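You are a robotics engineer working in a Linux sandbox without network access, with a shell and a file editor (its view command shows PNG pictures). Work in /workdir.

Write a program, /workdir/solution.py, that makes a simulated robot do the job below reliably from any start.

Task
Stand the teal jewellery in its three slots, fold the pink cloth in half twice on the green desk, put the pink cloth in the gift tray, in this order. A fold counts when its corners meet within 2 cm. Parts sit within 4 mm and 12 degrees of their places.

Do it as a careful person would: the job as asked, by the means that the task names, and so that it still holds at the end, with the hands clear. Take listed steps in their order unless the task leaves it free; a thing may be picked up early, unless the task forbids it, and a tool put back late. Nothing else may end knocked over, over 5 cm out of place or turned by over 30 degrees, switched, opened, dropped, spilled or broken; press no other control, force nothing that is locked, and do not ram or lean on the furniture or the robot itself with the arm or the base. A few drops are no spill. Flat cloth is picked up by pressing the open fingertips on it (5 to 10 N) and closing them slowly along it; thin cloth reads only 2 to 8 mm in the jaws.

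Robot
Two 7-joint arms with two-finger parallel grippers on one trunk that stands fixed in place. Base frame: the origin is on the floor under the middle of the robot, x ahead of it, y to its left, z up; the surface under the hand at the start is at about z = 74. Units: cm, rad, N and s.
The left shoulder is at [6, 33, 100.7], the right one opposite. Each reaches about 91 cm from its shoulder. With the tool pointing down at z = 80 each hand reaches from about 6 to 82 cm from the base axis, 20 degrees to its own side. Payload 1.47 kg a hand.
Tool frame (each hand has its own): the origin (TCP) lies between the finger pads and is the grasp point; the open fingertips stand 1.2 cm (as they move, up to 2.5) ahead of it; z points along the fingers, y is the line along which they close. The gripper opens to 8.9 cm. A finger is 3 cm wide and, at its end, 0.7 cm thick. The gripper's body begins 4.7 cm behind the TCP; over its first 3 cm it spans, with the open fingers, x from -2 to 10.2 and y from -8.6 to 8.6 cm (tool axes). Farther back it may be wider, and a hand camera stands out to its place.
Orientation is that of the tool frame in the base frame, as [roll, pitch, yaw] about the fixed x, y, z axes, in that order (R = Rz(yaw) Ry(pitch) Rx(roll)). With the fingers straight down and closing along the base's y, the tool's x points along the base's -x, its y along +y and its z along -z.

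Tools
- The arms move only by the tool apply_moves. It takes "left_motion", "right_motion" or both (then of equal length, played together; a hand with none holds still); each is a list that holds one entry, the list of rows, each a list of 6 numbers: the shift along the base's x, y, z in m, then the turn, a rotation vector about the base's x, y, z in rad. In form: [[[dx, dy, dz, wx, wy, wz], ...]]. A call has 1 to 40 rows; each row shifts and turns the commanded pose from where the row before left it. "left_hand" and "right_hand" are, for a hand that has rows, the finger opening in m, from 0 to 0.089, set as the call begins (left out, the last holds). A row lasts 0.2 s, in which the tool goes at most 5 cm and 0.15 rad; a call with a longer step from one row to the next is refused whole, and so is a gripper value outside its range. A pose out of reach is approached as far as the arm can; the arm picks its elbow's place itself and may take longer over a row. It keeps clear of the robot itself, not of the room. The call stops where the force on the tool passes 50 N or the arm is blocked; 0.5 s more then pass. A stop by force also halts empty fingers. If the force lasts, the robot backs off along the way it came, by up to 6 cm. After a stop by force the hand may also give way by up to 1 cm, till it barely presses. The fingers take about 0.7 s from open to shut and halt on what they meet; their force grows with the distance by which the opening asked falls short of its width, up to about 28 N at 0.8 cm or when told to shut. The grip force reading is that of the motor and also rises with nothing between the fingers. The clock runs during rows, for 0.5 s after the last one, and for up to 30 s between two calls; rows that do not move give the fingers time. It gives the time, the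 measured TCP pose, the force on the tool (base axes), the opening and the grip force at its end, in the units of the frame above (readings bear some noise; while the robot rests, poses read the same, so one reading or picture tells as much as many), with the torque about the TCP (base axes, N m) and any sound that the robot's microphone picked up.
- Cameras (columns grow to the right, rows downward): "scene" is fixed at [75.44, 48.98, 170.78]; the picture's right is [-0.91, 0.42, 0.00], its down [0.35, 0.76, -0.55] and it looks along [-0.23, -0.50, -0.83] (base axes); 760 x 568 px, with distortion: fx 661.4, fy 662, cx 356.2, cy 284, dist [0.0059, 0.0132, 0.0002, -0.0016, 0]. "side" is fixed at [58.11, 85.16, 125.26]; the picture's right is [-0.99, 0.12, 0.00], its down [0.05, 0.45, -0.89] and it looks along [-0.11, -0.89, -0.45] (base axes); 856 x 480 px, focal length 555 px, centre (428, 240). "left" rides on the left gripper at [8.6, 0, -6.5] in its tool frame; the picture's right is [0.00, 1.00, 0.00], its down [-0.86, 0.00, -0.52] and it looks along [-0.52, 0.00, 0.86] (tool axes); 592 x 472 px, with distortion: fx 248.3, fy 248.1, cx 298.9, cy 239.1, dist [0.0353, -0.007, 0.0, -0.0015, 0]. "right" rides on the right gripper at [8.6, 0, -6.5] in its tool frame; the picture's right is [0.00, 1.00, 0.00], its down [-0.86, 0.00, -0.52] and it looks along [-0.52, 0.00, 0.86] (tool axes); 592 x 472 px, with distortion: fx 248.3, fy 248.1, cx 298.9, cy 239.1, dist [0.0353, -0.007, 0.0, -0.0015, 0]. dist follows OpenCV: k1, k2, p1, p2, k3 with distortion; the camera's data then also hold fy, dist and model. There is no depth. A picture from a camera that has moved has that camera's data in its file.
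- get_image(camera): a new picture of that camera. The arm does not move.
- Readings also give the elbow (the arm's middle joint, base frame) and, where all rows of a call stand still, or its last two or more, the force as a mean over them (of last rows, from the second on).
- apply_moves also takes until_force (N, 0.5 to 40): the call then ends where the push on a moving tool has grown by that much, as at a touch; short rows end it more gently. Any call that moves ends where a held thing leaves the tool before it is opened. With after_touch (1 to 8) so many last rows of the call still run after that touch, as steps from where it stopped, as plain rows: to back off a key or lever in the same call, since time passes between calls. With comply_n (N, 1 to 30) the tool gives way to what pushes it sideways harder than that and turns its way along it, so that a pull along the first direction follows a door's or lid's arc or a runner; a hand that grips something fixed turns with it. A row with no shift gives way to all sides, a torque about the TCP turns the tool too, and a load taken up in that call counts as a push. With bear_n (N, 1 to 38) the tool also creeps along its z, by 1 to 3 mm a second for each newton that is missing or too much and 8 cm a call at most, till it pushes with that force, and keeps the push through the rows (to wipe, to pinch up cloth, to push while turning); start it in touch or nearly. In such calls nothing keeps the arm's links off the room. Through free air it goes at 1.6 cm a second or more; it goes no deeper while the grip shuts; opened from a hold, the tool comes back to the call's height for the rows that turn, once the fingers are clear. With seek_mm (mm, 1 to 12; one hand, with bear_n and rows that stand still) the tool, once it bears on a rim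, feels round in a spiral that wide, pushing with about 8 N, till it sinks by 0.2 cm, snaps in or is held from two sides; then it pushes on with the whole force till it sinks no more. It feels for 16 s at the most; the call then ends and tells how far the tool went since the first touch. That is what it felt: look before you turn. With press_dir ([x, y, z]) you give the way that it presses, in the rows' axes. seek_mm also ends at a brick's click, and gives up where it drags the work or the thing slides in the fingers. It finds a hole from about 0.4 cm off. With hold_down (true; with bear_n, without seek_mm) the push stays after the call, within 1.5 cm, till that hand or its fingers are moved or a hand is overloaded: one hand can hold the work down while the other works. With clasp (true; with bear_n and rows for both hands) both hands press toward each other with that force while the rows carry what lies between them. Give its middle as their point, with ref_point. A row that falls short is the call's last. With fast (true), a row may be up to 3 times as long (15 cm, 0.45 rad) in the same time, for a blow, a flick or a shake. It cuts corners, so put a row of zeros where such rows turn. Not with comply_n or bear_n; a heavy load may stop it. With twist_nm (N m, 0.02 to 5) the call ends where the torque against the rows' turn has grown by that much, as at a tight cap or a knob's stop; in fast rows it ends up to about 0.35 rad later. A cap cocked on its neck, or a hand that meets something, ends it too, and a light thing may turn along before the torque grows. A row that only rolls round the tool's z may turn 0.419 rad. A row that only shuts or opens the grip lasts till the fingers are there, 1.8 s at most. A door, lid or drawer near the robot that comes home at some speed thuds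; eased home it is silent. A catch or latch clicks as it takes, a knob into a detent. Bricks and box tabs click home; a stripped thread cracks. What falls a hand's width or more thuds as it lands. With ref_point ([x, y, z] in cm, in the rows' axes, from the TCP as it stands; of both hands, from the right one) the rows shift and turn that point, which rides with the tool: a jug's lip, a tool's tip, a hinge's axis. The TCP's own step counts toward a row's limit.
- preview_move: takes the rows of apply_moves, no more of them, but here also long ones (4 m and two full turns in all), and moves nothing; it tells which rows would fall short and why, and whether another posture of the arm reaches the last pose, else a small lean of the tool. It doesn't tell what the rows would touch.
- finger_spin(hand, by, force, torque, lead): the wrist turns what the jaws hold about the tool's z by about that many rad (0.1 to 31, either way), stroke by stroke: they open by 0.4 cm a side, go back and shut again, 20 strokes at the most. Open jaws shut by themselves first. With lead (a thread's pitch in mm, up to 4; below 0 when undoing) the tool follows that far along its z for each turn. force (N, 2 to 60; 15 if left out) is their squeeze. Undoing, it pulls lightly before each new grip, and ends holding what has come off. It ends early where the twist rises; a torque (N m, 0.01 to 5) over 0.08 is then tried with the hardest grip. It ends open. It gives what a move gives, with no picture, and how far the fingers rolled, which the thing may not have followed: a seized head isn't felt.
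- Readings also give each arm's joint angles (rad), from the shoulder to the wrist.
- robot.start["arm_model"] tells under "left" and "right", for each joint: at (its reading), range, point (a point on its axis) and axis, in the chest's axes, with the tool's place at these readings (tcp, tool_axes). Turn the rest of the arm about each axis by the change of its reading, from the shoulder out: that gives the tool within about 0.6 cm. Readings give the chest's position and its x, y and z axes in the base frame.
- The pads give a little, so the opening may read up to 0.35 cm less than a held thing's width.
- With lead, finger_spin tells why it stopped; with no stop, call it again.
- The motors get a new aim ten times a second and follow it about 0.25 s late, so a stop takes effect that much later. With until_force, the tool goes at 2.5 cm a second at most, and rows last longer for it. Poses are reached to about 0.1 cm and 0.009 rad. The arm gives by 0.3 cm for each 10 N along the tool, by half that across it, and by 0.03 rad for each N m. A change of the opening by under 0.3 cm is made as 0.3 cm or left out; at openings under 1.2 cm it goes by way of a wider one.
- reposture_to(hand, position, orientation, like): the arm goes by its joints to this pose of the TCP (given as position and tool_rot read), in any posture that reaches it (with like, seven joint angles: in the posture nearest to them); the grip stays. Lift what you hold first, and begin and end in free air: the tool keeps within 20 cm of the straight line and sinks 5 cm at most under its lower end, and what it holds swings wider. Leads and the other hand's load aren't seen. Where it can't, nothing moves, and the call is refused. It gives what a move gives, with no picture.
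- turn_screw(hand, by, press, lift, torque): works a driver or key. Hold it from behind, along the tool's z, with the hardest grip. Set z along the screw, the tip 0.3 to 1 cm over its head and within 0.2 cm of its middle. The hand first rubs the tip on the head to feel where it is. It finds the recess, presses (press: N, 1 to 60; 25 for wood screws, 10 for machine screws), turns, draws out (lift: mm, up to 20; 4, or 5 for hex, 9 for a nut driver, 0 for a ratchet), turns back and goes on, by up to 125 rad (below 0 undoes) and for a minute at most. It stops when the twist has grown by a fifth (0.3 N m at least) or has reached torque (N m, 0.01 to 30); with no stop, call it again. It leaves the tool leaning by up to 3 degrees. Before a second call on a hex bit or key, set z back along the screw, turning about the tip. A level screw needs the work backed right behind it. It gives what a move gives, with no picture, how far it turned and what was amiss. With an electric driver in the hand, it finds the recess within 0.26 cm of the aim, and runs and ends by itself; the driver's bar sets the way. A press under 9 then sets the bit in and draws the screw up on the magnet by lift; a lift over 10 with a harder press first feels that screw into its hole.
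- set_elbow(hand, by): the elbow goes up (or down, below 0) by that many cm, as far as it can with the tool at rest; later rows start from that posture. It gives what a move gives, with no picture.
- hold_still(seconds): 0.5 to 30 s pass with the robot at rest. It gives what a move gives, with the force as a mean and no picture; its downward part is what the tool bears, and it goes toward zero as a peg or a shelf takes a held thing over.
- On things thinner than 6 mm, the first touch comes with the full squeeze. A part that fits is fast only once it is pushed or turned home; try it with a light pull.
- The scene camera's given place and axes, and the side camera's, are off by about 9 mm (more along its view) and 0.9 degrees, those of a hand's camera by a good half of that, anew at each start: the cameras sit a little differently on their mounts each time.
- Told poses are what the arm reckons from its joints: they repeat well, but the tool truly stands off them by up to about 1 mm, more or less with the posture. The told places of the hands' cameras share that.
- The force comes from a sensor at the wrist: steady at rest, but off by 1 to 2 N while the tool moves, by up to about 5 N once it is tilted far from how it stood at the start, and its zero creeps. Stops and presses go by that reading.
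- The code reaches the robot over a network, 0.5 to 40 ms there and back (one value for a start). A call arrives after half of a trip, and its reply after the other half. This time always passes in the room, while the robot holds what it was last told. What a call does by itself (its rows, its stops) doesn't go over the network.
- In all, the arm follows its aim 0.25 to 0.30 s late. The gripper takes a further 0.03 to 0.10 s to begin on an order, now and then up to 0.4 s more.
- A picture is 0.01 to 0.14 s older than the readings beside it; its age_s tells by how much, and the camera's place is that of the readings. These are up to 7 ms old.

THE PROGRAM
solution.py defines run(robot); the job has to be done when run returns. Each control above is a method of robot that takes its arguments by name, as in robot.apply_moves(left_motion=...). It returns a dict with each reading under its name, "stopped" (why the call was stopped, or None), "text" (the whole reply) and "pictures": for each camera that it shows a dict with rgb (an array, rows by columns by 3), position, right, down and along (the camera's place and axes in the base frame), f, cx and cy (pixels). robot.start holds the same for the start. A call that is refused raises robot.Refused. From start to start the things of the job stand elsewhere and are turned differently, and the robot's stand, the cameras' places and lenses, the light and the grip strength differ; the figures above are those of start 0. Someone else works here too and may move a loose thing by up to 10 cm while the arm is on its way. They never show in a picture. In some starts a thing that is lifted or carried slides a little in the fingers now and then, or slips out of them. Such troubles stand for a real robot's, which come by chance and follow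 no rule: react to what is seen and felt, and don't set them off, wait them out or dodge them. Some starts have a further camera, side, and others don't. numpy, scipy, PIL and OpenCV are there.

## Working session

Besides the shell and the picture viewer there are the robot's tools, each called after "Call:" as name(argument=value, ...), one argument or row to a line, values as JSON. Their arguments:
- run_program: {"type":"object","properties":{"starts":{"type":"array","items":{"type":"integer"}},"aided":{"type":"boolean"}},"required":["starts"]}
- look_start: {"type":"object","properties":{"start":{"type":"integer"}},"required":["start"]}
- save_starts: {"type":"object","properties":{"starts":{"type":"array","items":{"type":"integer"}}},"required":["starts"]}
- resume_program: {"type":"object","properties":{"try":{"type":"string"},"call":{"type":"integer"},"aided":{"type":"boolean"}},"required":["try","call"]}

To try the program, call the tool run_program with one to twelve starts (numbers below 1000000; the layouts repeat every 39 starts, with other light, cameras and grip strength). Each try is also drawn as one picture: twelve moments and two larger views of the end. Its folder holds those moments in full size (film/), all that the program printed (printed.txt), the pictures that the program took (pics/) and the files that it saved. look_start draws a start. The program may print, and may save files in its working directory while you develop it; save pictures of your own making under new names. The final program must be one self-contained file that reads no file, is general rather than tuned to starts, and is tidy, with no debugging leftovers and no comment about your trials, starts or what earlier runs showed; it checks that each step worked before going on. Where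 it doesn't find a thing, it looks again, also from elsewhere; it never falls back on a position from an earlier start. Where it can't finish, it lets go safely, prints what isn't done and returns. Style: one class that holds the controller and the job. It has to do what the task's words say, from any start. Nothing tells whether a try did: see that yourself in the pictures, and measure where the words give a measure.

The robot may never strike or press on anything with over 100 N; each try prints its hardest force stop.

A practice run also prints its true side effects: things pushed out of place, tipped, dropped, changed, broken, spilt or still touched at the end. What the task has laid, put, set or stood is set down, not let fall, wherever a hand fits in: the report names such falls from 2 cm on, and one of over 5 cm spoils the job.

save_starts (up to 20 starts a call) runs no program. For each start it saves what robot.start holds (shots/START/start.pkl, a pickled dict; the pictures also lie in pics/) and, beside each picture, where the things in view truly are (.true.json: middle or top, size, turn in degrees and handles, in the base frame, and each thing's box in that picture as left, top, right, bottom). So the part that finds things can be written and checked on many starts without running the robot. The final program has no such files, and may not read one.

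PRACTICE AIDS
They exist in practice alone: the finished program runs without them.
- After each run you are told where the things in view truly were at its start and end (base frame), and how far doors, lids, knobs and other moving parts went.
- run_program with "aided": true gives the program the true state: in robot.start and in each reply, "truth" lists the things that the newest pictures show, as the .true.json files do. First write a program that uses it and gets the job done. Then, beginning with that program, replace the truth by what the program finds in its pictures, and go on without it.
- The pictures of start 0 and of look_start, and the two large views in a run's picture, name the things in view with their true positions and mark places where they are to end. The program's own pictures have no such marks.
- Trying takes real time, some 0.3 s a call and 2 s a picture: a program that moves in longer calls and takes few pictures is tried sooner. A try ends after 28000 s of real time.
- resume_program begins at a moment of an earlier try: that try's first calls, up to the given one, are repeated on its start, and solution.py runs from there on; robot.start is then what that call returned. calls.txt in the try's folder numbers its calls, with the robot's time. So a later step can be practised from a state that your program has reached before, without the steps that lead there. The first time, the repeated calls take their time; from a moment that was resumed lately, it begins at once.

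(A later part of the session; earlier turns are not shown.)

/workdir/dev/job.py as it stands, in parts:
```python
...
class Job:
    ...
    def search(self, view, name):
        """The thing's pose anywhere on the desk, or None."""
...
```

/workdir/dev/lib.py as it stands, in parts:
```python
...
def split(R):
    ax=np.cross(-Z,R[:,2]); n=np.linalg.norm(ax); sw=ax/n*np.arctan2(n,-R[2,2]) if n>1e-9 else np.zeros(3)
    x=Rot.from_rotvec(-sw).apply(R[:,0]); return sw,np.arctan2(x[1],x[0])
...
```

Call:
run_program(
  starts=[413,391,393,405,414,408,452,430,432,444,453,425],
  aided=true,
)

```text
start 413: the program ran to its end; ended at 457 s after 224 calls; force stops 0; side effects: none; picture: runs/115_start413/film.png
truly, at the start (base frame, cm): blue gift tray middle [60.0, -20.7, 75.4], turned 90.0 degrees; teal resin bangle middle [43.8, 19.0, 78.2], turned 95.0 degrees; teal resin ring middle [44.4, 11.6, 76.5], turned 95.0 degrees; teal resin pendant middle [44.8, 6.3, 76.7], turned 95.0 degrees; pink cloth middle [62.6, 13.8, 75.7], its own corners [[65.6, 4.1, 74.1], [57.3, 11.2, 74.2], [65.5, 25.7, 74.1], [63.1, 23.6, 76.5]], 22% lying open; green desk top [59.9, -6.2, 74.0], turned -90.0 degrees; gift tray top [63.7, -20.7, 74.4], turned 90.0 degrees; jewellery rest middle [44.2, 13.8, 75.0], turned -85.0 degrees
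truly, at the end (base frame, cm): blue gift tray middle [60.0, -20.7, 75.4], turned 90.0 degrees; teal resin bangle middle [41.9, -36.6, 78.2], turned 154.0 degrees; teal resin ring middle [48.9, -40.0, 76.5], turned 154.0 degrees; teal resin pendant middle [53.6, -42.2, 76.7], turned 154.0 degrees; pink cloth middle [50.4, 11.4, 74.2], its own corners [[63.3, -4.5, 74.2], [36.7, -1.6, 74.1], [36.7, 27.0, 74.1], [65.8, 24.7, 74.1]], 96% lying open; green desk top [59.9, -6.2, 74.0], turned -90.0 degrees; gift tray top [63.7, -20.7, 74.4], turned 90.0 degrees; jewellery rest middle [47.1, -39.1, 75.0], turned -26.0 degrees
truly, parts that move: door lever turns from 0 (shut) to 40 (open) degrees: -0 at the start, -0 to -0 on the way, -0 at the end
0.19 0.81 0.93 0.96 0.86 0.92 0.94 0.9 0.85

start 391: the program ran to its end; ended at 502 s after 247 calls; force stops 0; side effects: none; picture: runs/115_start391/film.png
truly, at the start (base frame, cm): blue gift tray middle [66.0, -23.7, 75.4], turned -151.0 degrees; teal resin bangle middle [55.3, 16.2, 78.2], turned 66.0 degrees; teal resin ring middle [52.3, 9.4, 76.5], turned 66.0 degrees; teal resin pendant middle [50.1, 4.6, 76.7], turned 66.0 degrees; pink cloth middle [68.4, 13.4, 75.8], its own corners [[69.6, 4.0, 74.1], [63.6, 10.7, 74.1], [71.7, 24.5, 74.1], [71.1, 21.0, 76.0]], 18% lying open; green desk top [64.9, -11.2, 74.0], turned -90.0 degrees; gift tray top [64.2, -20.5, 74.4], turned -151.0 degrees; jewellery rest middle [53.2, 11.4, 75.0], turned -114.0 degrees
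truly, at the end (base frame, cm): blue gift tray middle [66.0, -23.7, 75.4], turned -151.0 degrees; teal resin bangle middle [45.6, -22.8, 78.2], turned 110.0 degrees; teal resin ring middle [48.1, -29.6, 76.5], turned 111.0 degrees; teal resin pendant middle [50.0, -34.6, 76.7], turned 111.0 degrees; pink cloth middle [57.7, 15.4, 74.2], its own corners [[41.9, 10.4, 74.1], [71.2, 7.2, 74.1], [72.0, 7.0, 74.1], [42.7, 9.6, 74.1]], 52% lying open; green desk top [64.9, -11.2, 74.0], turned -90.0 degrees; gift tray top [64.2, -20.5, 74.4], turned -151.0 degrees; door lever middle [92.2, 51.2, 102.1], turned to -0.0 degrees (shut 0.0, open 40.0); jewellery rest middle [47.4, -27.7, 75.0], turned -69.0 degrees
truly, parts that move: door lever turns from 0 (shut) to 40 (open) degrees: -0 at the start, -0 to -0 on the way, -0 at the end
H1.1 J1.1 L1.9 H1.1 J1.3 L1.3

start 393: the program ran to its end; ended at 546 s after 272 calls; force stops 0; side effects: none; picture: runs/115_start393/film.png
truly, at the start (base frame, cm): blue gift tray middle [50.3, -32.3, 75.4], turned -14.0 degrees; teal resin bangle middle [37.0, 15.5, 78.2], turned 96.0 degrees; teal resin ring middle [37.7, 8.1, 76.5], turned 96.0 degrees; teal resin pendant middle [38.2, 2.8, 76.7], turned 96.0 degrees; pink cloth middle [61.0, 11.0, 75.7], its own corners [[67.9, 5.0, 74.1], [58.1, 7.6, 74.1], [59.4, 23.1, 75.2], [66.7, 21.3, 74.1]], 27% lying open; green desk top [54.9, -11.2, 74.0], turned -90.0 degrees; gift tray top [49.5, -35.9, 74.4], turned -14.0 degrees; jewellery rest middle [37.5, 10.3, 75.0], turned -84.0 degrees
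truly, at the end (base frame, cm): blue gift tray middle [50.3, -32.3, 75.4], turned -14.0 degrees; teal resin bangle middle [66.9, -35.6, 78.2], turned 80.0 degrees; teal resin ring middle [65.7, -43.2, 76.5], turned 80.0 degrees; teal resin pendant middle [64.8, -48.4, 76.7], turned 80.0 degrees; pink cloth middle [45.1, 12.8, 74.2], its own corners [[58.6, 3.4, 74.2], [29.7, 8.2, 74.0], [29.1, 8.7, 74.0], [58.1, 3.8, 74.1]], 52% lying open; green desk top [54.9, -11.2, 74.0], turned -90.0 degrees; gift tray top [49.5, -35.9, 74.4], turned -14.0 degrees; door lever middle [82.2, 51.2, 102.1], turned to -0.0 degrees (shut 0.0, open 40.0)
truly, parts that move: door lever turns from 0 (shut) to 40 (open) degrees: -0 at the start, -0 to -0 on the way, -0 at the end
J1.4 L2.0 H1.1 J1.4 L1.4 H1.4

start 405: the program ran to its end; ended at 454 s after 218 calls; force stops 0; side effects: none; picture: runs/115_start405/film.png
truly, at the start (base frame, cm): blue gift tray middle [57.6, -24.9, 75.4], turned -89.0 degrees; teal resin bangle middle [39.3, 26.8, 78.2], turned 103.0 degrees; teal resin ring middle [40.9, 19.6, 76.5], turned 103.0 degrees; teal resin pendant middle [42.1, 14.4, 76.7], turned 103.0 degrees; pink cloth middle [57.7, 21.4, 75.7], its own corners [[57.8, 10.5, 74.1], [52.5, 20.3, 74.1], [64.8, 32.0, 76.3], [60.4, 28.7, 74.7]], 21% lying open; green desk top [54.9, -6.2, 74.0], turned -90.0 degrees; gift tray top [53.9, -24.9, 74.4], turned -89.0 degrees; jewellery rest middle [40.5, 21.7, 75.0], turned -77.0 degrees
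truly, at the end (base frame, cm): blue gift tray middle [57.6, -24.9, 75.4], turned -89.0 degrees; teal resin bangle middle [36.2, -17.5, 78.2], turned 88.0 degrees; teal resin ring middle [35.9, -24.9, 76.5], turned 88.0 degrees; teal resin pendant middle [35.7, -30.2, 76.7], turned 88.0 degrees; pink cloth middle [49.3, 15.9, 74.3], its own corners [[62.7, 30.6, 74.1], [33.7, 28.2, 74.2], [37.0, 10.6, 74.1], [63.1, 5.5, 74.1]], 79% lying open; green desk top [54.9, -6.2, 74.0], turned -90.0 degrees; gift tray top [53.9, -24.9, 74.4], turned -89.0 degrees; jewellery rest middle [36.0, -22.7, 75.0], turned -92.0 degrees; door lever middle [82.2, 56.2, 102.1], turned to -0.0 degrees (shut 0.0, open 40.0)
truly, parts that move: door lever turns from 0 (shut) to 40 (open) degrees: -0 at the start, -0 to -0 on the way, -0 at the end
0.19 0.26 0.3 0.58 0.92 0.94 0.92 0.95 0.94

start 414: the program ran to its end; ended at 544 s after 268 calls; force stops 0; side effects: none; picture: runs/115_start414/film.png
truly, at the start (base frame, cm): blue gift tray middle [60.5, -39.5, 75.4], turned 18.0 degrees; teal resin bangle middle [42.6, 9.2, 78.2], turned 124.0 degrees; teal resin ring middle [46.7, 3.1, 76.5], turned 124.0 degrees; teal resin pendant middle [49.7, -1.3, 76.7], turned 124.0 degrees; pink cloth middle [64.7, 2.7, 75.5], its own corners [[70.2, -6.0, 74.1], [60.1, -1.4, 74.1], [66.4, 15.5, 74.1], [68.8, 13.3, 74.1]], 27% lying open; green desk top [59.9, -16.2, 74.0], turned -90.0 degrees; gift tray top [61.7, -43.0, 74.4], turned 18.0 degrees; jewellery rest middle [45.5, 4.9, 75.0], turned -56.0 degrees
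truly, at the end (base frame, cm): blue gift tray middle [60.5, -39.5, 75.4], turned 18.0 degrees; teal resin bangle middle [40.6, -32.8, 78.2], turned 94.0 degrees; teal resin ring middle [41.1, -40.6, 76.5], turned 94.0 degrees; teal resin pendant middle [41.5, -45.8, 76.7], turned 94.0 degrees; pink cloth middle [52.1, 12.3, 74.2], its own corners [[39.1, 2.8, 74.1], [68.1, 9.1, 74.1], [67.3, 7.6, 74.1], [38.4, 2.7, 74.2]], 51% lying open; green desk top [59.9, -16.2, 74.0], turned -90.0 degrees; gift tray top [61.7, -43.0, 74.4], turned 18.0 degrees; door lever middle [87.2, 46.2, 102.1], turned to -0.0 degrees (shut 0.0, open 40.0); jewellery rest middle [41.0, -38.6, 75.0], turned -86.0 degrees
truly, parts that move: door lever turns from 0 (shut) to 40 (open) degrees: -0 at the start, -0 to -0 on the way, -0 at the end
J2.1 L1.6 H1.7 J1.7 L1.5

start 408: the program ran to its end; ended at 534 s after 262 calls; force stops 0; side effects: none; picture: runs/115_start408/film.png
truly, at the start (base frame, cm): blue gift tray middle [63.5, -18.6, 75.4], turned -112.0 degrees; teal resin bangle middle [50.3, 20.6, 78.2], turned 83.0 degrees; teal resin ring middle [49.4, 13.2, 76.5], turned 83.0 degrees; teal resin pendant middle [48.7, 8.0, 76.7], turned 83.0 degrees; pink cloth middle [69.9, 17.9, 75.6], its own corners [[77.4, 7.6, 74.1], [66.5, 13.7, 74.1], [73.4, 28.1, 74.1], [65.1, 25.0, 76.4]], 26% lying open; green desk top [64.9, -6.2, 74.0], turned -90.0 degrees; gift tray top [60.1, -17.2, 74.4], turned -112.0 degrees; jewellery rest middle [49.6, 15.4, 75.0], turned -97.0 degrees
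truly, at the end (base frame, cm): blue gift tray middle [63.5, -18.6, 75.4], turned -112.0 degrees; teal resin bangle middle [45.2, -32.4, 78.2], turned 98.0 degrees; teal resin ring middle [46.3, -39.8, 76.5], turned 98.0 degrees; teal resin pendant middle [47.1, -45.1, 76.7], turned 98.0 degrees; pink cloth middle [58.1, 18.4, 74.2], its own corners [[42.8, 12.6, 74.2], [72.2, 11.0, 74.1], [72.7, 10.7, 74.3], [43.7, 12.2, 74.1]], 51% lying open; green desk top [64.9, -6.2, 74.0], turned -90.0 degrees; gift tray top [60.1, -17.2, 74.4], turned -112.0 degrees; door lever middle [92.2, 56.2, 102.1], turned to -0.0 degrees (shut 0.0, open 40.0)
truly, parts that move: door lever turns from 0 (shut) to 40 (open) degrees: -0 at the start, -0 to -0 on the way, -0 at the end
J1.3 L1.2 H1.0 J0.9 L1.2 H1.2

start 452: the program ran to its end; ended at 445 s after 204 calls; force stops 0; side effects: none; picture: runs/115_start452/film.png
truly, at the start (base frame, cm): blue gift tray middle [60.0, -20.8, 75.4], turned 90.0 degrees; teal resin bangle middle [43.8, 19.0, 78.2], turned 95.0 degrees; teal resin ring middle [44.4, 11.6, 76.5], turned 95.0 degrees; teal resin pendant middle [44.8, 6.3, 76.7], turned 95.0 degrees; pink cloth middle [62.6, 13.8, 75.7], its own corners [[65.6, 4.0, 74.1], [57.4, 11.2, 74.2], [65.5, 25.7, 74.1], [63.1, 23.5, 76.5]], 22% lying open; green desk top [59.9, -6.2, 74.0], turned -90.0 degrees; gift tray top [63.7, -20.7, 74.4], turned 90.0 degrees; jewellery rest middle [44.2, 13.7, 75.0], turned -85.0 degrees
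truly, at the end (base frame, cm): blue gift tray middle [60.0, -20.8, 75.4], turned 90.0 degrees; teal resin bangle middle [41.9, -36.8, 78.2], turned 154.0 degrees; teal resin ring middle [48.9, -40.2, 76.5], turned 155.0 degrees; teal resin pendant middle [53.8, -42.6, 76.7], turned 155.0 degrees; pink cloth middle [50.0, 12.4, 74.2], its own corners [[36.9, -3.1, 74.4], [63.1, 0.1, 74.1], [63.7, 27.6, 74.5], [35.6, 24.6, 76.5]], 94% lying open; green desk top [59.9, -6.2, 74.0], turned -90.0 degrees; gift tray top [63.7, -20.7, 74.4], turned 90.0 degrees; jewellery rest middle [47.1, -39.3, 75.0], turned -25.0 degrees
truly, parts that move: door lever turns from 0 (shut) to 40 (open) degrees: -0 at the start, -0 to -0 on the way, -0 at the end
0.19 0.75 0.93 0.27 0.26 0.45 0.94 0.92

start 430: the program ran to its end; ended at 439 s after 205 calls; force stops 0; side effects: none; picture: runs/115_start430/film.png
truly, at the start (base frame, cm): blue gift tray middle [66.0, -23.7, 75.4], turned -151.0 degrees; teal resin bangle middle [55.3, 16.2, 78.2], turned 66.0 degrees; teal resin ring middle [52.3, 9.4, 76.5], turned 66.0 degrees; teal resin pendant middle [50.1, 4.6, 76.7], turned 66.0 degrees; pink cloth middle [68.4, 13.4, 75.8], its own corners [[69.6, 4.0, 74.1], [63.6, 10.7, 74.1], [71.7, 24.5, 74.1], [71.1, 21.0, 76.0]], 18% lying open; green desk top [64.9, -11.2, 74.0], turned -90.0 degrees; gift tray top [64.2, -20.5, 74.4], turned -151.0 degrees; jewellery rest middle [53.2, 11.4, 75.0], turned -114.0 degrees
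truly, at the end (base frame, cm): blue gift tray middle [66.0, -23.7, 75.4], turned -151.0 degrees; teal resin bangle middle [45.6, -22.8, 78.2], turned 110.0 degrees; teal resin ring middle [48.1, -29.6, 76.5], turned 111.0 degrees; teal resin pendant middle [50.0, -34.6, 76.7], turned 110.0 degrees; pink cloth middle [54.6, 16.8, 74.3], its own corners [[39.1, 3.7, 74.0], [42.1, 32.3, 74.1], [69.4, 30.1, 74.1], [67.0, 3.6, 75.2]], 91% lying open; green desk top [64.9, -11.2, 74.0], turned -90.0 degrees; gift tray top [64.2, -20.5, 74.4], turned -151.0 degrees; jewellery rest middle [47.4, -27.7, 75.0], turned -69.0 degrees
truly, parts that move: door lever turns from 0 (shut) to 40 (open) degrees: -0 at the start, -0 to -0 on the way, -0 at the end
0.17 0.86 0.89 0.3 0.24 0.34 0.64 0.62

start 432: the program ran to its end; ended at 520 s after 249 calls; force stops 0; side effects: none; picture: runs/115_start432/film.png
truly, at the start (base frame, cm): blue gift tray middle [50.3, -32.3, 75.4], turned -14.0 degrees; teal resin bangle middle [37.0, 15.5, 78.2], turned 96.0 degrees; teal resin ring middle [37.7, 8.1, 76.5], turned 96.0 degrees; teal resin pendant middle [38.2, 2.8, 76.7], turned 96.0 degrees; pink cloth middle [61.0, 11.0, 75.7], its own corners [[67.9, 5.0, 74.1], [58.1, 7.6, 74.1], [59.4, 23.1, 75.2], [66.7, 21.3, 74.1]], 27% lying open; green desk top [54.9, -11.2, 74.0], turned -90.0 degrees; gift tray top [49.5, -35.9, 74.4], turned -14.0 degrees; jewellery rest middle [37.5, 10.3, 75.0], turned -84.0 degrees
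truly, at the end (base frame, cm): blue gift tray middle [50.3, -32.3, 75.4], turned -14.0 degrees; teal resin bangle middle [67.0, -35.3, 78.2], turned 81.0 degrees; teal resin ring middle [65.7, -43.0, 76.5], turned 81.0 degrees; teal resin pendant middle [64.9, -48.2, 76.7], turned 81.0 degrees; pink cloth middle [46.6, 11.8, 74.2], its own corners [[32.2, 3.8, 74.1], [31.6, 6.4, 74.5], [61.2, 5.3, 74.1], [61.5, 4.3, 74.2]], 51% lying open; green desk top [54.9, -11.2, 74.0], turned -90.0 degrees; gift tray top [49.5, -35.9, 74.4], turned -14.0 degrees; door lever middle [82.2, 51.2, 102.1], turned to -0.0 degrees (shut 0.0, open 40.0)
truly, parts that move: door lever turns from 0 (shut) to 40 (open) degrees: -0 at the start, -0 to -0 on the way, -0 at the end
H0.9 J0.8 L0.6 H0.9 J0.8

start 444: the program ran to its end; ended at 504 s after 260 calls; force stops 0; side effects: none; picture: runs/115_start444/film.png
truly, at the start (base frame, cm): blue gift tray middle [57.6, -24.9, 75.4], turned -89.0 degrees; teal resin bangle middle [39.3, 26.8, 78.2], turned 103.0 degrees; teal resin ring middle [40.9, 19.6, 76.5], turned 103.0 degrees; teal resin pendant middle [42.1, 14.4, 76.7], turned 103.0 degrees; pink cloth middle [57.7, 21.4, 75.7], its own corners [[57.8, 10.5, 74.1], [52.5, 20.3, 74.1], [64.8, 32.0, 76.3], [60.4, 28.7, 74.7]], 21% lying open; green desk top [54.9, -6.2, 74.0], turned -90.0 degrees; gift tray top [53.9, -24.9, 74.4], turned -89.0 degrees; jewellery rest middle [40.5, 21.7, 75.0], turned -77.0 degrees
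truly, at the end (base frame, cm): blue gift tray middle [57.6, -24.9, 75.4], turned -89.0 degrees; teal resin bangle middle [36.1, -17.3, 78.2], turned 88.0 degrees; teal resin ring middle [35.9, -24.7, 76.5], turned 88.0 degrees; teal resin pendant middle [35.7, -30.0, 76.7], turned 88.0 degrees; pink cloth middle [49.0, 15.7, 74.2], its own corners [[34.6, 7.9, 74.8], [63.6, 9.3, 74.9], [64.4, 10.4, 74.3], [35.0, 8.2, 74.3]], 51% lying open; green desk top [54.9, -6.2, 74.0], turned -90.0 degrees; gift tray top [53.9, -24.9, 74.4], turned -89.0 degrees; jewellery rest middle [36.0, -22.5, 75.0], turned -92.0 degrees; door lever middle [82.2, 56.2, 102.1], turned to -0.0 degrees (shut 0.0, open 40.0)
truly, parts that move: door lever turns from 0 (shut) to 40 (open) degrees: -0 at the start, -0 to -0 on the way, -0 at the end
H2.5 J2.3

start 453: the program ran to its end; ended at 522 s after 257 calls; force stops 0; side effects: none; picture: runs/115_start453/film.png
truly, at the start (base frame, cm): blue gift tray middle [60.5, -39.6, 75.4], turned 18.0 degrees; teal resin bangle middle [42.6, 9.2, 78.2], turned 124.0 degrees; teal resin ring middle [46.7, 3.1, 76.5], turned 124.0 degrees; teal resin pendant middle [49.7, -1.3, 76.7], turned 124.0 degrees; pink cloth middle [64.7, 2.7, 75.5], its own corners [[70.2, -6.1, 74.1], [60.1, -1.5, 74.1], [66.4, 15.5, 74.1], [68.8, 13.3, 74.1]], 27% lying open; green desk top [59.9, -16.2, 74.0], turned -90.0 degrees; gift tray top [61.7, -43.1, 74.4], turned 18.0 degrees; jewellery rest middle [45.5, 4.9, 75.0], turned -56.0 degrees
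truly, at the end (base frame, cm): blue gift tray middle [60.5, -39.6, 75.4], turned 18.0 degrees; teal resin bangle middle [40.7, -33.3, 78.2], turned 94.0 degrees; teal resin ring middle [41.2, -40.8, 76.5], turned 94.0 degrees; teal resin pendant middle [41.6, -46.1, 76.7], turned 94.0 degrees; pink cloth middle [52.0, 12.0, 74.2], its own corners [[36.5, 6.4, 74.1], [66.2, 4.4, 74.1], [66.5, 4.4, 74.2], [37.1, 5.8, 74.5]], 51% lying open; green desk top [59.9, -16.2, 74.0], turned -90.0 degrees; gift tray top [61.7, -43.1, 74.4], turned 18.0 degrees; door lever middle [87.2, 46.1, 102.1], turned to -0.0 degrees (shut 0.0, open 40.0); jewellery rest middle [41.1, -38.6, 75.0], turned -86.0 degrees
truly, parts that move: door lever turns from 0 (shut) to 40 (open) degrees: -0 at the start, -0 to -0 on the way, -0 at the end
J1.0 L1.2 H1.0

start 425: the program ran to its end; ended at 543 s after 273 calls; force stops 0; side effects: none; picture: runs/115_start425/film.png
truly, at the start (base frame, cm): blue gift tray middle [71.8, -16.5, 75.4], turned 21.0 degrees; teal resin bangle middle [55.2, 23.2, 78.2], turned 118.0 degrees; teal resin ring middle [58.7, 16.7, 76.5], turned 118.0 degrees; teal resin pendant middle [61.2, 12.0, 76.7], turned 118.0 degrees; pink cloth middle [72.9, 22.4, 75.9], its own corners [[76.3, 13.1, 74.1], [67.9, 20.2, 74.1], [75.6, 34.0, 74.1], [73.7, 31.6, 77.1]], 22% lying open; green desk top [69.9, -6.2, 74.0], turned -90.0 degrees; gift tray top [73.1, -20.0, 74.4], turned 21.0 degrees; jewellery rest middle [57.7, 18.6, 75.0], turned -62.0 degrees
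truly, at the end (base frame, cm): blue gift tray middle [71.8, -16.5, 75.4], turned 21.0 degrees; teal resin bangle middle [51.2, -17.7, 78.2], turned 118.0 degrees; teal resin ring middle [55.0, -24.6, 76.5], turned 119.0 degrees; teal resin pendant middle [57.5, -29.2, 76.7], turned 119.0 degrees; pink cloth middle [63.8, 21.3, 74.2], its own corners [[79.3, 15.4, 74.1], [51.2, 15.1, 74.1], [49.5, 13.2, 74.2], [78.7, 15.1, 74.6]], 51% lying open; green desk top [69.9, -6.2, 74.0], turned -90.0 degrees; gift tray top [73.1, -20.0, 74.4], turned 21.0 degrees; door lever middle [97.2, 56.2, 102.1], turned to -0.0 degrees (shut 0.0, open 40.0); jewellery rest middle [54.0, -22.8, 75.0], turned -62.0 degrees
truly, parts that move: door lever turns from 0 (shut) to 40 (open) degrees: -0 at the start, -0 to -0 on the way, -0 at the end
H1.3 J3.1 L2.9
```

```bash
cd /workdir; grep "TRIAL\|no restore\|Error" runs/115_*/log.txt | sed 's/runs.115_start//; s/.log.txt: */ /; s/#[0-9]* TRIAL//; s/  */ /g; s/\[ /[/g; s/ \]/]/g; s/score //; s/ pic / p/' | cut -c1-260
```

```text
391 238.5 H 1.1 0.8 p25 e [-0.4 0.] L [29.5 29.2] in [2.1 2.6] | 2.4 2s [2.7 2.6 3. 3.] | 1.4 6s [2.7 2.9 3.3 3.2] | 0.8 1s [2.7 2.9 3.3 3.2] | 0 6s [2.7 2.8 3.4 3.4] | d [11.6 10.9 10.4 10.7] w [0.28 0.37] G [23.4 4.9]
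391 285.4 J 1.1 0.6 p28 e [-0.4 0.1] L [29.6 29.6] in [2.1 2.6] | 1.4 2s [2.7 2.7 2.7 2.8] | 0.8 6s [2.6 2.7 2.9 3.] | 0 1s [2.6 2.6 3.2 3.3] | d [11.7 11.1 10.6 11.] w [0.31 0.28] G [22.9 27.6]
391 338.5 L 1.9 0.7 p31 e [-0.3 0.1] L [29.6 29.5] in [2.4 2.8] | 2.4 2s [3.1 3.1 2.5 2.5] | 1.25 6s [3.5 3.5 3.2 3.2] | 0 6s [3.6 4.5 3.4 3.5] | d [10.5 9. 10.6 11.] w [0.31 0.37] G [10.5 5.9]
391 385.8 H 1.1 0.6 p34 e [-0.7 0.3] L [29.1 29.3] in [2.6 2.7] | 2.4 2s [2.6 2.6 2.3 2.4] | 1.4 2s [2.6 2.8 2.2 2.7] | 0.8 2s [2.6 2.9 2.2 2.8] | 0 1s [2.7 2.9 2.2 2.8] | d [12. 10.9 10.9 11.3] w [0.28 1.21] G [27.1 27.7]
391 434.1 J 1.3 0.8 p37 e [-0.4 0.3] L [29.7 29.5] in [2.2 2.5] | 1.4 3s [2.7 2.7 2.8 2.8] | 0.8 6s [2.7 2.8 2.9 3.] | 0 1s [2.6 2.7 3.2 3.3] | d [11.8 11. 10.6 11.] w [0.28 0.28] G [28.1 23.1]
391 483.2 L 1.3 0.8 p40 e [-0.4 0.3] L [29.5 29.5] in [2.3 2.6] | 2.4 2s [2.7 2.8 2.5 2.4] | 1.25 1s [2.7 3. 2.7 2.8] | 0 6s [2.6 3.1 3.1 3.3] | d [11.9 10.6 10.6 11.] w [0.31 0.28] G [7.3 28.3]
393 286.4 J 1.4 0.6 p25 e [-0.4 0.2] L [29.4 29.2] in [1.9 2.2] | 1.4 2s [2.5 2.6 3.1 3.2] | 0.8 2s [2.4 2.6 3.2 3.3] | 0 6s [2.5 2.7 3.3 3.5] | d [11.8 10.8 10.5 10.7] w [0.91 0.31] G [27.7 8.7]
393 335.7 L 2.0 2.4 p28 e [-0.4 0.1] L [29.6 29.3] in [2.3 2.7] | 2.4 2s [2.6 2.6 2.6 2.5] | 1.25 1s [2.8 2.8 2.9 3.] | 0 1s [2.8 2.8 3. 3.1] | d [11.9 11.2 9.9 10.2] w [0.31 0.29] G [27.6 27.6]
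393 382.4 H 1.1 0.4 p31 e [-0.4 0.] L [29.6 29.4] in [2.2 2.5] | 2.4 2s [2.7 2.7 2.5 2.5] | 1.4 2s [2.6 2.7 2.8 2.9] | 0.8 1s [2.4 2.5 3. 3.2] | 0 1s [2.4 2.6 3.1 3.3] | d [11.9 11. 10.8 10.9] w [0.91 0.29] G [27.5 23.9]
393 426.2 J 1.4 0.2 p34 e [-0.4 0.2] L [29.6 29.4] in [2. 2.2] | 1.4 2s [2.6 2.7 2.6 2.6] | 0.8 1s [2.6 2.9 3. 3.1] | 0 1s [2.6 2.8 3.1 3.2] | d [12. 10.9 10.6 11.1] w [0.84 0.29] G [19.7 27.6]
393 476.9 L 1.4 2.0 p37 e [-0.5 0.2] L [29.6 29.3] in [2.2 2.5] | 2.4 3s [2.6 2.5 2.2 2.3] | 1.25 1s [2.8 2.7 2.6 2.9] | 0 6s [2.5 2.8 3. 3.5] | d [12.1 11.1 10.8 11.] w [0.36 0.31] G [8.6 9.9]
393 526.9 H 1.4 0.4 p40 e [-0.4 0.2] L [29.5 29.3] in [2.2 2.5] | 2.4 2s [2.5 2.4 2.5 2.5] | 1.4 1s [2.6 2.7 2.8 2.9] | 0.8 1s [2.6 3. 3. 3.4] | 0 6s [2.5 2.9 3.2 3.6] | d [12.1 10.8 10.7 10.9] w [0.31 0.29] G [9.8 28.5]
408 277.0 J 1.3 0.4 p25 e [-0.3 0.5] L [28.9 27.9] in [1.8 2.2] | 1.4 6s [2.7 2.7 2.3 2.4] | 0.8 1s [2.7 2.7 2.6 2.7] | 0 1s [2.7 2.6 2.7 2.8] | d [11.6 10.3 10.7 10.8] w [0.29 0.29] G [28. 28.]
408 326.3 L 1.2 0.5 p28 e [-0.6 0.3] L [29.4 28.6] in [2.1 2.4] | 2.4 3s [2.8 2.7 2.9 2.9] | 1.25 1s [3. 2.9 2.9 3.] | 0 6s [2.8 2.7 2.9 3.3] | d [11.8 10.6 10.7 10.9] w [0.49 0.32] G [5.4 6.]
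408 373.2 H 1.0 0.3 p31 e [-0.7 0.] L [29.4 29.] in [2.1 2.5] | 2.4 5s [2.7 2.7 2.5 2.6] | 1.4 1s [2.9 2.8 2.7 2.9] | 0.8 1s [3. 3.1 2.7 2.9] | 0 1s [3. 3.1 2.7 3.1] | d [11.8 10.8 10.8 10.9] w [0.32 0.29] G [24.6 28.]
408 425.6 J 0.9 0.4 p34 e [-0.5 0.2] L [29.4 29.1] in [2.1 2.5] | 1.4 6s [3. 3. 2.3 2.4] | 0.8 1s [2.9 3. 2.5 2.7] | 0 1s [2.9 3. 2.8 3.] | d [11.7 10.8 10.7 10.9] w [0.32 0.29] G [24.8 26.8]
408 472.8 L 1.2 0.9 p37 e [-0.4 0.3] L [29.4 29.1] in [2. 2.3] | 2.4 2s [2.6 2.5 2.6 2.6] | 1.25 1s [2.7 2.8 2.9 3.2] | 0 6s [2.5 2.6 3.1 3.5] | d [11.9 11. 10.7 10.8] w [0.41 0.32] G [6.7 5.7]
408 514.7 H 1.2 0.5 p40 e [-0.6 0.1] L [29.4 29.1] in [2. 2.3] | 2.4 2s [2.6 2.5 3. 3.1] | 1.4 1s [2.8 2.9 3. 3.1] | 0.8 1s [2.8 3.2 3. 3.2] | 0 1s [2.7 3.1 3. 3.3] | d [11.7 10.5 10.6 10.8] w [0.32 0.29] G [28.4 28.1]
414 334.3 J 2.1 1.8 p27 e [0.1 -0.] L [29.5 29.] in [2. 2.4] | 1.4 2s [2.7 2.7 2.2 2.2] | 0.8 2s [2.9 2.9 1.6 2.6] | 0 6s [3. 3. 1.6 2.8] | d [10.5 10.4 12.4 10.7] w [0.29 0.31] G [23. 5.1]
414 385.2 L 1.6 1.1 p30 e [0.3 -0.3] L [29.5 29.3] in [2.1 2.6] | 2.4 2s [2.7 2.7 2.2 2.3] | 1.25 1s [2.9 3.2 2.3 2.7] | 0 6s [3.1 3.4 2.3 2.9] | d [10.6 10.8 12.2 10.8] w [0.31 0.31] G [5.3 8.2]
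414 433.4 H 1.7 1.3 p33 e [0.4 -0.4] L [29.5 29.2] in [2.1 2.6] | 2.4 2s [2.7 2.7 2.2 2.3] | 1.4 6s [3. 3. 2.3 2.8] | 0.8 1s [3.2 3.3 2.4 2.8] | 0 1s [3.2 3.4 2.5 3.] | d [10.4 10.9 12.1 10.7] w [0.31 0.31] G [22. 20.]
414 476.6 J 1.7 1.3 p36 e [0.4 -0.5] L [29.5 29.2] in [2. 2.6] | 1.4 2s [2.8 2.8 2.2 2.4] | 0.8 1s [2.9 3. 2.4 2.6] | 0 1s [3.1 3.3 2.4 2.7] | d [10.4 10.9 12.1 10.8] w [0.29 0.31] G [19.4 18.5]
414 524.4 L 1.5 1.1 p39 e [0.5 -0.5] L [29.6 29.2] in [2. 2.6] | 2.4 2s [2.8 2.8 2.2 2.2] | 1.25 1s [2.9 3. 2.7 2.9] | 0 6s [3. 3.3 2.8 3.] | d [10.5 10.9 12. 10.6] w [0.36 0.36] G [8.5 11.3]
425 430.4 H 1.3 1.1 p35 e [0.2 -0.6] L [28. 28.8] in [2.7 3.9] | 2.4 2s [2.7 2.8 2.2 2.2] | 1.4 1s [3. 3.1 3.2 3.2] | 0.8 1s [3.1 3.3 3.3 3.3] | 0 2s [3.4 3.6 3.3 3.9] | d [9.5 10.3 10.7 9.8] w [0.32 0.29] G [20.3 27.9]
425 473.0 J 3.1 1.1 p38 e [0.9 -0.2] L [27.7 29.] in [3.1 4.2] | 1.4 2s [2.8 3.1 2.1 2.3] | 0.8 1s [2.8 3. 2.6 2.9] | 0 1s [3. 3.3 2.3 2.5] | d [8.9 10.2 12.1 11.4] w [0.35 0.29] G [26.2 24.8]
425 521.7 L 2.9 0.1 p41 e [0.9 -0.2] L [27.9 29.] in [3.1 4.2] | 2.4 2s [2.6 2.6 2.1 2.1] | 1.25 1s [2.7 2.7 2.6 2.7] | 0 6s [2.9 2.9 2.7 3.] | d [9.1 10.5 12. 11.1] w [0.38 0.29] G [9.4 27.6]
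432 289.3 H 0.9 0.4 p25 e [-0.4 0.] L [29.1 29.5] in [0.8 2.5] | 2.4 2s [2.9 3.1 2.8 3.] | 1.4 6s [3.2 3.4 3.1 3.3] | 0.8 1s [3.2 3.4 3.1 3.3] | 0 1s [3.2 3.4 3.1 3.3] | d [10.7 10.2 10.6 11.] w [0.28 0.32] G [28.2 27.7]
432 340.6 J 0.8 0.3 p28 e [-0.5 0.] L [29.3 29.3] in [1. 2.7] | 1.4 6s [3.1 3.2 2.9 3.1] | 0.8 1s [3. 3.2 3.1 3.2] | 0 1s [3. 3.2 3.1 3.2] | d [11. 10.2 10.6 10.9] w [0.32 0.28] G [27. 25.8]
432 396.7 L 0.6 0.1 p31 e [-0.1 0.2] L [29.2 29.3] in [0.9 2.5] | 2.4 2s [2.5 2.6 2.4 2.4] | 1.25 6s [3. 3.1 3.1 3.] | 0 6s [3. 3.2 3.2 3.2] | d [10.7 10.4 10.6 10.9] w [0.36 0.36] G [10.9 27.5]
432 449.1 H 0.9 0.2 p34 e [-0.2 0.1] L [29.4 29.3] in [1. 2.7] | 2.4 2s [2.7 2.9 2.4 2.4] | 1.4 6s [2.9 3.2 2.9 2.9] | 0.8 2s [2.9 3.2 2.9 2.9] | 0 1s [2.9 3.2 2.9 2.9] | d [11. 10.4 11. 11.2] w [0.32 1.16] G [23.3 16.8]
432 500.5 J 0.8 0.2 p37 e [-0.4 0.1] L [29.5 29.3] in [1. 2.7] | 1.4 6s [3. 3. 2.8 3.] | 0.8 1s [2.9 3.1 3.3 3.4] | 0 1s [3. 3.2 3.3 3.4] | d [11.2 10.4 10.5 10.8] w [0.32 0.28] G [28.1 28.4]
444 440.2 H 2.5 0.6 p31 e [0.3 -0.4] L [29.4 28.9] in [1.8 2.3] | 2.4 2s [2.7 2.6 1.9 2.3] | 1.4 1s [2.8 2.9 2. 2.8] | 0.8 1s [2.9 3.2 2. 3.] | 0 6s [2.9 3.3 1.8 2.9] | d [10.4 10.4 12.9 10.8] w [0.28 0.28] G [6.7 23.8]
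444 484.5 J 2.3 1.4 p34 e [0.3 -0.2] L [28.7 28.4] in [2.4 2.6] | 1.4 2s [2.4 2.6 1.9 2.1] | 0.8 1s [2.4 2.7 1.8 2.5] | 0 1s [2.4 2.9 2. 2.9] | d [10.4 10.3 12.6 11.1] w [0.28 0.28] G [24.5 21.3]
453 401.3 J 1.0 0.7 p31 e [-0.1 0.1] L [29.6 29.2] in [2. 2.4] | 1.4 2s [2.7 2.8 2.4 2.4] | 0.8 1s [2.6 2.7 2.8 2.9] | 0 1s [2.6 2.7 3.2 3.2] | d [11.9 11.1 11. 10.9] w [0.28 0.31] G [22.1 23.]
453 455.6 L 1.2 0.9 p34 e [-0.2 0.1] L [29.7 29.4] in [2.3 2.5] | 2.4 2s [2.6 2.6 2.5 2.5] | 1.25 6s [2.8 2.9 3. 3.1] | 0 6s [2.6 2.8 3.2 3.4] | d [12. 11.1 10.8 10.8] w [0.4 0.43] G [8.1 7.6]
453 503.4 H 1.0 0.8 p37 e [-0.2 0.3] L [29.7 29.4] in [2.3 2.7] | 2.4 2s [2.6 2.8 2.4 2.5] | 1.4 6s [2.8 3. 2.8 3.] | 0.8 1s [2.7 3.1 3.1 3.3] | 0 1s [2.6 2.9 3.3 3.5] | d [11.8 11. 10.8 10.8] w [0.31 0.31] G [27.8 20.8]
```

```bash
cd /workdir; cat > dev/t_f1c.py <<'E'
import re,glob,sys,ast,numpy as np
np.set_printoptions(precision=1,suppress=True,linewidth=200)
def arr(s): return np.array(ast.literal_eval(re.search(r'\[\[.*?\]\]',s)[0]))
for r in sys.argv[1:]:
  for f in sorted(glob.glob(f'runs/{r}_*/log.txt')):
    L=open(f).read().split('\n')
    for i,l in enumerate(L):
        if 'R first_fold begin' not in l: continue
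        C0=arr([x for x in L[:i] if ' TOP ' in x][-1]); seg=L[i:i+60]
        o=np.argsort(C0[:,0]); near=sorted(o[:2],key=lambda k:-C0[k,1]); far=sorted(o[2:],key=lambda k:-C0[k,1])
        a=(C0[far]-C0[near]).mean(0); a/=np.linalg.norm(a); w=(C0[[near[0],far[0]]]-C0[[near[1],far[1]]]).mean(0); w/=np.linalg.norm(w)
        shear=29.2*a@w
        k=next((n for n,x in enumerate(seg) if 'shut' in x),None)
        pk=[x for x in seg if ' peek ' in x]; top=next((x for x in seg if ' TOP ' in x),None)
        if k is None or len(pk)<2 or top is None: continue
        P={x.split()[3]:np.array(re.search(r'\[(.*?)\]',x)[1].split(),float) for x in seg[k-4:k-2]}
        e=[(P[h]-(C0[near[s]]+C0[far[s]])/2)@a for s,h in enumerate('lr')]
        out=[]
        for x in (pk[0],pk[1],top):
            C=arr(x); d=C[far]-C[near]; out.append(d)
        print(f[5:8],f[14:17],'shear %4.1f'%shear,'rot %3.0f'%np.degrees(np.arctan2(a[1],a[0])),'e',np.array(e),'| hang dx',out[0][:,0],'dy',out[0][:,1],'dz',out[0][:,2],'| laid dx',out[1][:,0],'dy',out[1][:,1],'| end dx',out[2][:,0],'dy',out[2][:,1])
E
python3 dev/t_f1c.py 109 115
```

```text
109 352 shear  0.7 rot   4 e [-0.5 -0.3] | hang dx [1.2 0.9] dy [-1.2 -1.1] dz [0.3 0.3] | laid dx [0.3 0.9] dy [-0.5 -0.5] | end dx [0.3 0.9] dy [-0.5 -0.5]
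109 354 shear -0.4 rot  -3 e [0.5 0.6] | hang dx [-0.7 -1. ] dy [ 0.2 -0.7] dz [0.6 0.8] | laid dx [-0.9 -0.8] dy [0.1 0.2] | end dx [-0.9 -0.7] dy [0.1 0.2]
109 357 shear -1.1 rot   4 e [-0.2 -0.6] | hang dx [ 2.  -0.6] dy [ 0.2 -0.7] dz [-0.7  0.2] | laid dx [ 2.  -0.7] dy [ 0.2 -0.2] | end dx [4.1 1.4] dy [-2.6 -2.4]
109 360 shear -0.9 rot   6 e [ 0.2 -0.2] | hang dx [-1.  -2.3] dy [-2.9 -0.2] dz [ 0.  -0.6] | laid dx [-1. -1.] dy [-0.1 -0.4] | end dx [-1. -1.] dy [ 0.  -0.1]
109 362 shear  0.5 rot   1 e [0.3 0.3] | hang dx [1.2 0.5] dy [-0.6 -2. ] dz [0.3 0.7] | laid dx [0.8 1.3] dy [ 0.2 -1. ] | end dx [0.8 1.2] dy [ 0.2 -0.9]
109 366 shear  0.7 rot   2 e [-0.   0.2] | hang dx [1.1 0.3] dy [-2.6 -1.7] dz [0.4 0.3] | laid dx [0.7 0.4] dy [-0.3 -0.4] | end dx [0.6 0.4] dy [-0.3 -0.4]
109 369 shear -0.1 rot   5 e [-0.2 -0.2] | hang dx [-1.6 -0.4] dy [-1.2  0.1] dz [-0.1  0.2] | laid dx [-1.3 -0.5] dy [-0.8 -0.3] | end dx [-1.3 -0.5] dy [-0.9 -0.3]
109 373 shear  0.7 rot   5 e [-0.5 -0.3] | hang dx [1.4 2.8] dy [ 1.  -0.8] dz [ 1. -2.] | laid dx [1.1 2.1] dy [ 0.2 -1.6] | end dx [1.1 2.1] dy [ 0.2 -1.6]
109 374 shear -0.1 rot   2 e [0.3 0.5] | hang dx [-0.4 -0.6] dy [-0.2 -1. ] dz [0.8 0.2] | laid dx [-0.4 -0.2] dy [-0.1 -0.8] | end dx [-0.4 -0.1] dy [-0.2 -0.7]
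109 374 shear  0.1 rot   2 e [ 0.1 -0.1] | hang dx [-0.4 -1.1] dy [-2.  -0.4] dz [0.1 0.3] | laid dx [-0.5 -0.4] dy [-0.2 -0.2] | end dx [-0.5 -0.4] dy [-0.3 -0.1]
109 375 shear  0.5 rot   4 e [ 0.1 -0.2] | hang dx [0.8 0.1] dy [-0.1 -0.8] dz [0.5 0.1] | laid dx [0.1 0.4] dy [ 0.1 -0.3] | end dx [0.1 0.4] dy [ 0.  -0.3]
109 386 shear -0.5 rot   1 e [-0.3 -0. ] | hang dx [-1.5 -1.5] dy [-0.1 -1.3] dz [0.3 0.2] | laid dx [-0.9 -0.3] dy [-0.3 -1.1] | end dx [-1.1 -0.5] dy [-0.2  0.2]
115 391 shear  0.4 rot  -8 e [-0.1  0. ] | hang dx [0.3 0.6] dy [ 0.1 -0.9] dz [0.4 0. ] | laid dx [0.4 0.5] dy [-0.4 -0.6] | end dx [0.3 0.6] dy [-0.4 -0.7]
115 393 shear  0.4 rot   3 e [-0.  -0.5] | hang dx [1.5 0.4] dy [ 0.  -1.2] dz [0.3 0. ] | laid dx [0.5 0.7] dy [-0.2 -0.4] | end dx [0.5 0.7] dy [-0.2 -0.5]
115 408 shear  1.8 rot   8 e [-0.3  0.4] | hang dx [0.6 1.4] dy [-0.7 -0.7] dz [0.1 0.7] | laid dx [0.2 1.3] dy [-0.5 -0.2] | end dx [0.3 1.3] dy [-0.6 -0.2]
115 414 shear -0.1 rot   2 e [-0.3 -0.3] | hang dx [-0.2  0.1] dy [-1.4 -1. ] dz [-0.2 -0.1] | laid dx [-0.3  0.1] dy [-0.4 -0.4] | end dx [-0.4  0.1] dy [-0.4 -0.4]
115 425 shear -0.8 rot   6 e [ 0.2 -0.9] | hang dx [-0.3 -1.6] dy [-1.4 -2.5] dz [ 0.2 -1. ] | laid dx [-0.4 -1.3] dy [-0.2 -2.5] | end dx [-0.4 -1.2] dy [-0.1 -2.4]
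115 432 shear  0.0 rot  -2 e [-0.2 -0.3] | hang dx [ 0.4 -1.6] dy [ 0.  -1.3] dz [ 0.2 -1.6] | laid dx [0.6 0.1] dy [-0.7 -2.8] | end dx [0.6 0.1] dy [-0.7 -2.8]
115 444 shear -0.6 rot  -2 e [-0.3 -0.4] | hang dx [-0.6 -1.3] dy [-2.3 -0.7] dz [0.1 0.3] | laid dx [-0.9 -0.4] dy [-0.8 -0.3] | end dx [-0.9 -0.4] dy [-0.8 -0.3]
115 453 shear -0.1 rot   4 e [ 0.1 -0.2] | hang dx [0.4 0.5] dy [ 0.  -1.6] dz [0.4 0.1] | laid dx [0.  0.5] dy [-0.1 -0.4] | end dx [0.  0.4] dy [-0.2 -0.5]
```

```bash
cd /workdir; cat dev/pk2.py; for s in 413 405 452 430; do grep -h "NEAT\|mend\|TOP" runs/115_start$s/log.txt | sed 's/\[\[.*//; s/  */ /g' | awk '/TOP/{printf "\n%s", $0; next}{ $1="";$2=""; printf " %s", $0}' | tail -8; echo; done; python3 dev/pk2.py 115_start413/c0[3-9] 115_start405/c0[5-9]
```

```text
import cv2,glob,numpy as np,sys
ims=[]
for pat in sys.argv[1:]:
    run,name=pat.split('/')
    for f in sorted(glob.glob(f'/workdir/runs/{run}*/{name}*.jpg')):
        im=cv2.imread(f); b,g,r=[im[...,i].astype(int) for i in range(3)]
        m=((r-g>45)&(b>g-12)).astype(np.uint8); n,l,st,c=cv2.connectedComponentsWithStats(m)
        if n>1:
            k=1+np.argmax(st[1:,4]); x,y,w,h=st[k,:4]; s=min(max(w,h)//2+25,280); cx,cy=x+w//2,y+h//2
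            im=cv2.copyMakeBorder(im,300,300,300,300,0)[cy+300-s:cy+300+s,cx+300-s:cx+300+s]
        im=cv2.resize(im,(400,400),interpolation=cv2.INTER_CUBIC); cv2.putText(im,f.split('runs/')[1][:3]+' '+f.split('start')[1][:-4],(3,14),0,0.5,(0,255,255),1); ims.append(im)
W=min(4,len(ims))
while len(ims)%W: ims.append(ims[0]*0)
cv2.imwrite('/workdir/view/a.png',np.vstack([np.hstack(ims[i:i+W]) for i in range(0,len(ims),W)]))
 104.1 #55 TOP 2 0.81    NEAT 0 [-0.13 -0.87 -0.34 -8.53] [0.71 0.72 2.29 0.2 ]
 146.8 #75 TOP 3 0.93    NEAT 0 [-0.48 -2.27 -0.27 -0.5 ] [0.54 0.21 0.55 0.59]
 189.7 #95 TOP 4 0.96    NEAT 0 [ 0.49 -0. -1.87 -0.57] [0.99 0.64 0.78 0.27]
 231.3 #115 TOP 5 0.86    NEAT 0 [-3.16 -3.07 -2.76 0.65] [0.58 0.34 0.97 0.98]
 272.5 #135 TOP 6 0.92    NEAT 0 [ 0.42 -2.63 -2.28 0.71] [0.94 0.72 1.11 0.55]
 313.1 #155 TOP 7 0.94    NEAT 0 [ 1.51 0.27 -4.18 -0.59] [1.25 0.95 0.23 0.68]
 356.6 #175 TOP 8 0.9    NEAT 0 [ 0.46 -4.63 -2.71 1.24] [1.24 0.64 0.26 0.76]
 406.9 #201 TOP 9 0.85    NEAT 0 [-2.86 -2.93 -4.24 0.77] [0.39 0.35 1.05 1.03]
 87.7 #47 TOP 2 0.26    NEAT 0 [ -1.07 -17.86 -14.26 -14.34] [4.3 1.83 1.55 0.38]
 140.8 #70 TOP 3 0.3    NEAT 0 [-15.48 -7.79 -17.98 -5.74] [0.98 1.42 0.22 3.61]
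 178.1 #89 TOP 4 0.58    NEAT 0 [ -8.04 -16.59 -0.02 2.44] [0.96 0.51 0.77 3.2 ]
 231.0 #115 TOP 5 0.92    NEAT 0 [-2.52 -0.43 -0.71 -0.63] [0.4 1.57 0.73 0.83]
 275.6 #135 TOP 6 0.94    NEAT 0 [ 0.89 -0.71 -3.25 0.19] [1.34 0.95 0.82 0.47]
 317.4 #155 TOP 7 0.92    NEAT 0 [ 0.43 -1.86 -2.96 0.6 ] [1.12 0.88 0.51 0.83]
 361.1 #175 TOP 8 0.95    NEAT 0 [ 0.08 -2.16 -0.72 0.29] [0.8 0.33 0.91 0.81]
 402.2 #195 TOP 9 0.94    NEAT 0 [ 0.08 -2.03 -1.25 0.47] [0.55 0.81 0.74 0.83]
 59.2 #30 TOP 1 0.19    NEAT 0 [ -5.77 -15.17 -14.43 -24.74] [0.44 1.78 0.35 0.61]
 111.8 #55 TOP 2 0.75    NEAT 0 [-3.64 -0.83 -0.03 -9.38] [0.7 0.66 1.66 0.27]
 148.5 #74 TOP 3 0.93    NEAT 0 [-0.57 -0.65 -0.61 -0.81] [2.56 0.23 0.86 2.73]
 220.2 #100 TOP 4 0.27    NEAT 0 [-21.32 -9.93 -14.54 -6.79] [0.45 1.09 1.09 1.03]
 274.4 #123 TOP 5 0.26    NEAT 0 [-18.42 -8.39 -18.03 -1.81] [1.4 0.2 2. 2.21]
 314.7 #142 TOP 6 0.45    NEAT 0 [ -0.19 -15.21 -2.75 -15.19] [1.66 0.72 0.47 0.42]
 362.1 #167 TOP 7 0.94    NEAT 0 [-0.21 -0.84 -1.3 -0.36] [1.4 0.83 2.94 0.62]
 405.3 #187 TOP 8 0.92    NEAT 0 [-0.3 -2.55 -0.61 -0.62] [0.78 2.47 0.44 1.39]
 57.9 #31 TOP 1 0.17    NEAT 0 [ -5.06 -18.56 -15.8 -20.35] [0.29 5.03 0.94 2.47]
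 98.9 #50 TOP 2 0.86    NEAT 0 [-0.54 0.95 -0.73 -5.58] [2.41 0.76 1.7 4.13]
 142.5 #70 TOP 3 0.89    NEAT 0 [-0.68 -0.18 -4.28 -0.2 ] [0.25 0.54 0.54 0.39]
 206.8 #95 TOP 4 0.3    NEAT 0 [-15.09 -2.41 -12.26 -13.71] [0.82 1.47 2.46 1.79]
 254.6 #118 TOP 5 0.24    NEAT 0 [-17.66 -18.79 -11.5 -9.18] [2.26 1.09 0.4 1.03]
 300.8 #137 TOP 6 0.34    NEAT 0 [-17.54 -17.56 3.18 -8.71] [0.97 0.23 1.18 0.21]
 349.1 #162 TOP 7 0.64    NEAT 0 [ -1.74 -1.79 -6.49 -10.82] [0.35 3.35 1.42 3.19]
 399.5 #188 TOP 8 0.62    NEAT 0 [ -1.21 1.69 -6.2 -12.73] [0.73 2.74 1.57 1.7 ]
```

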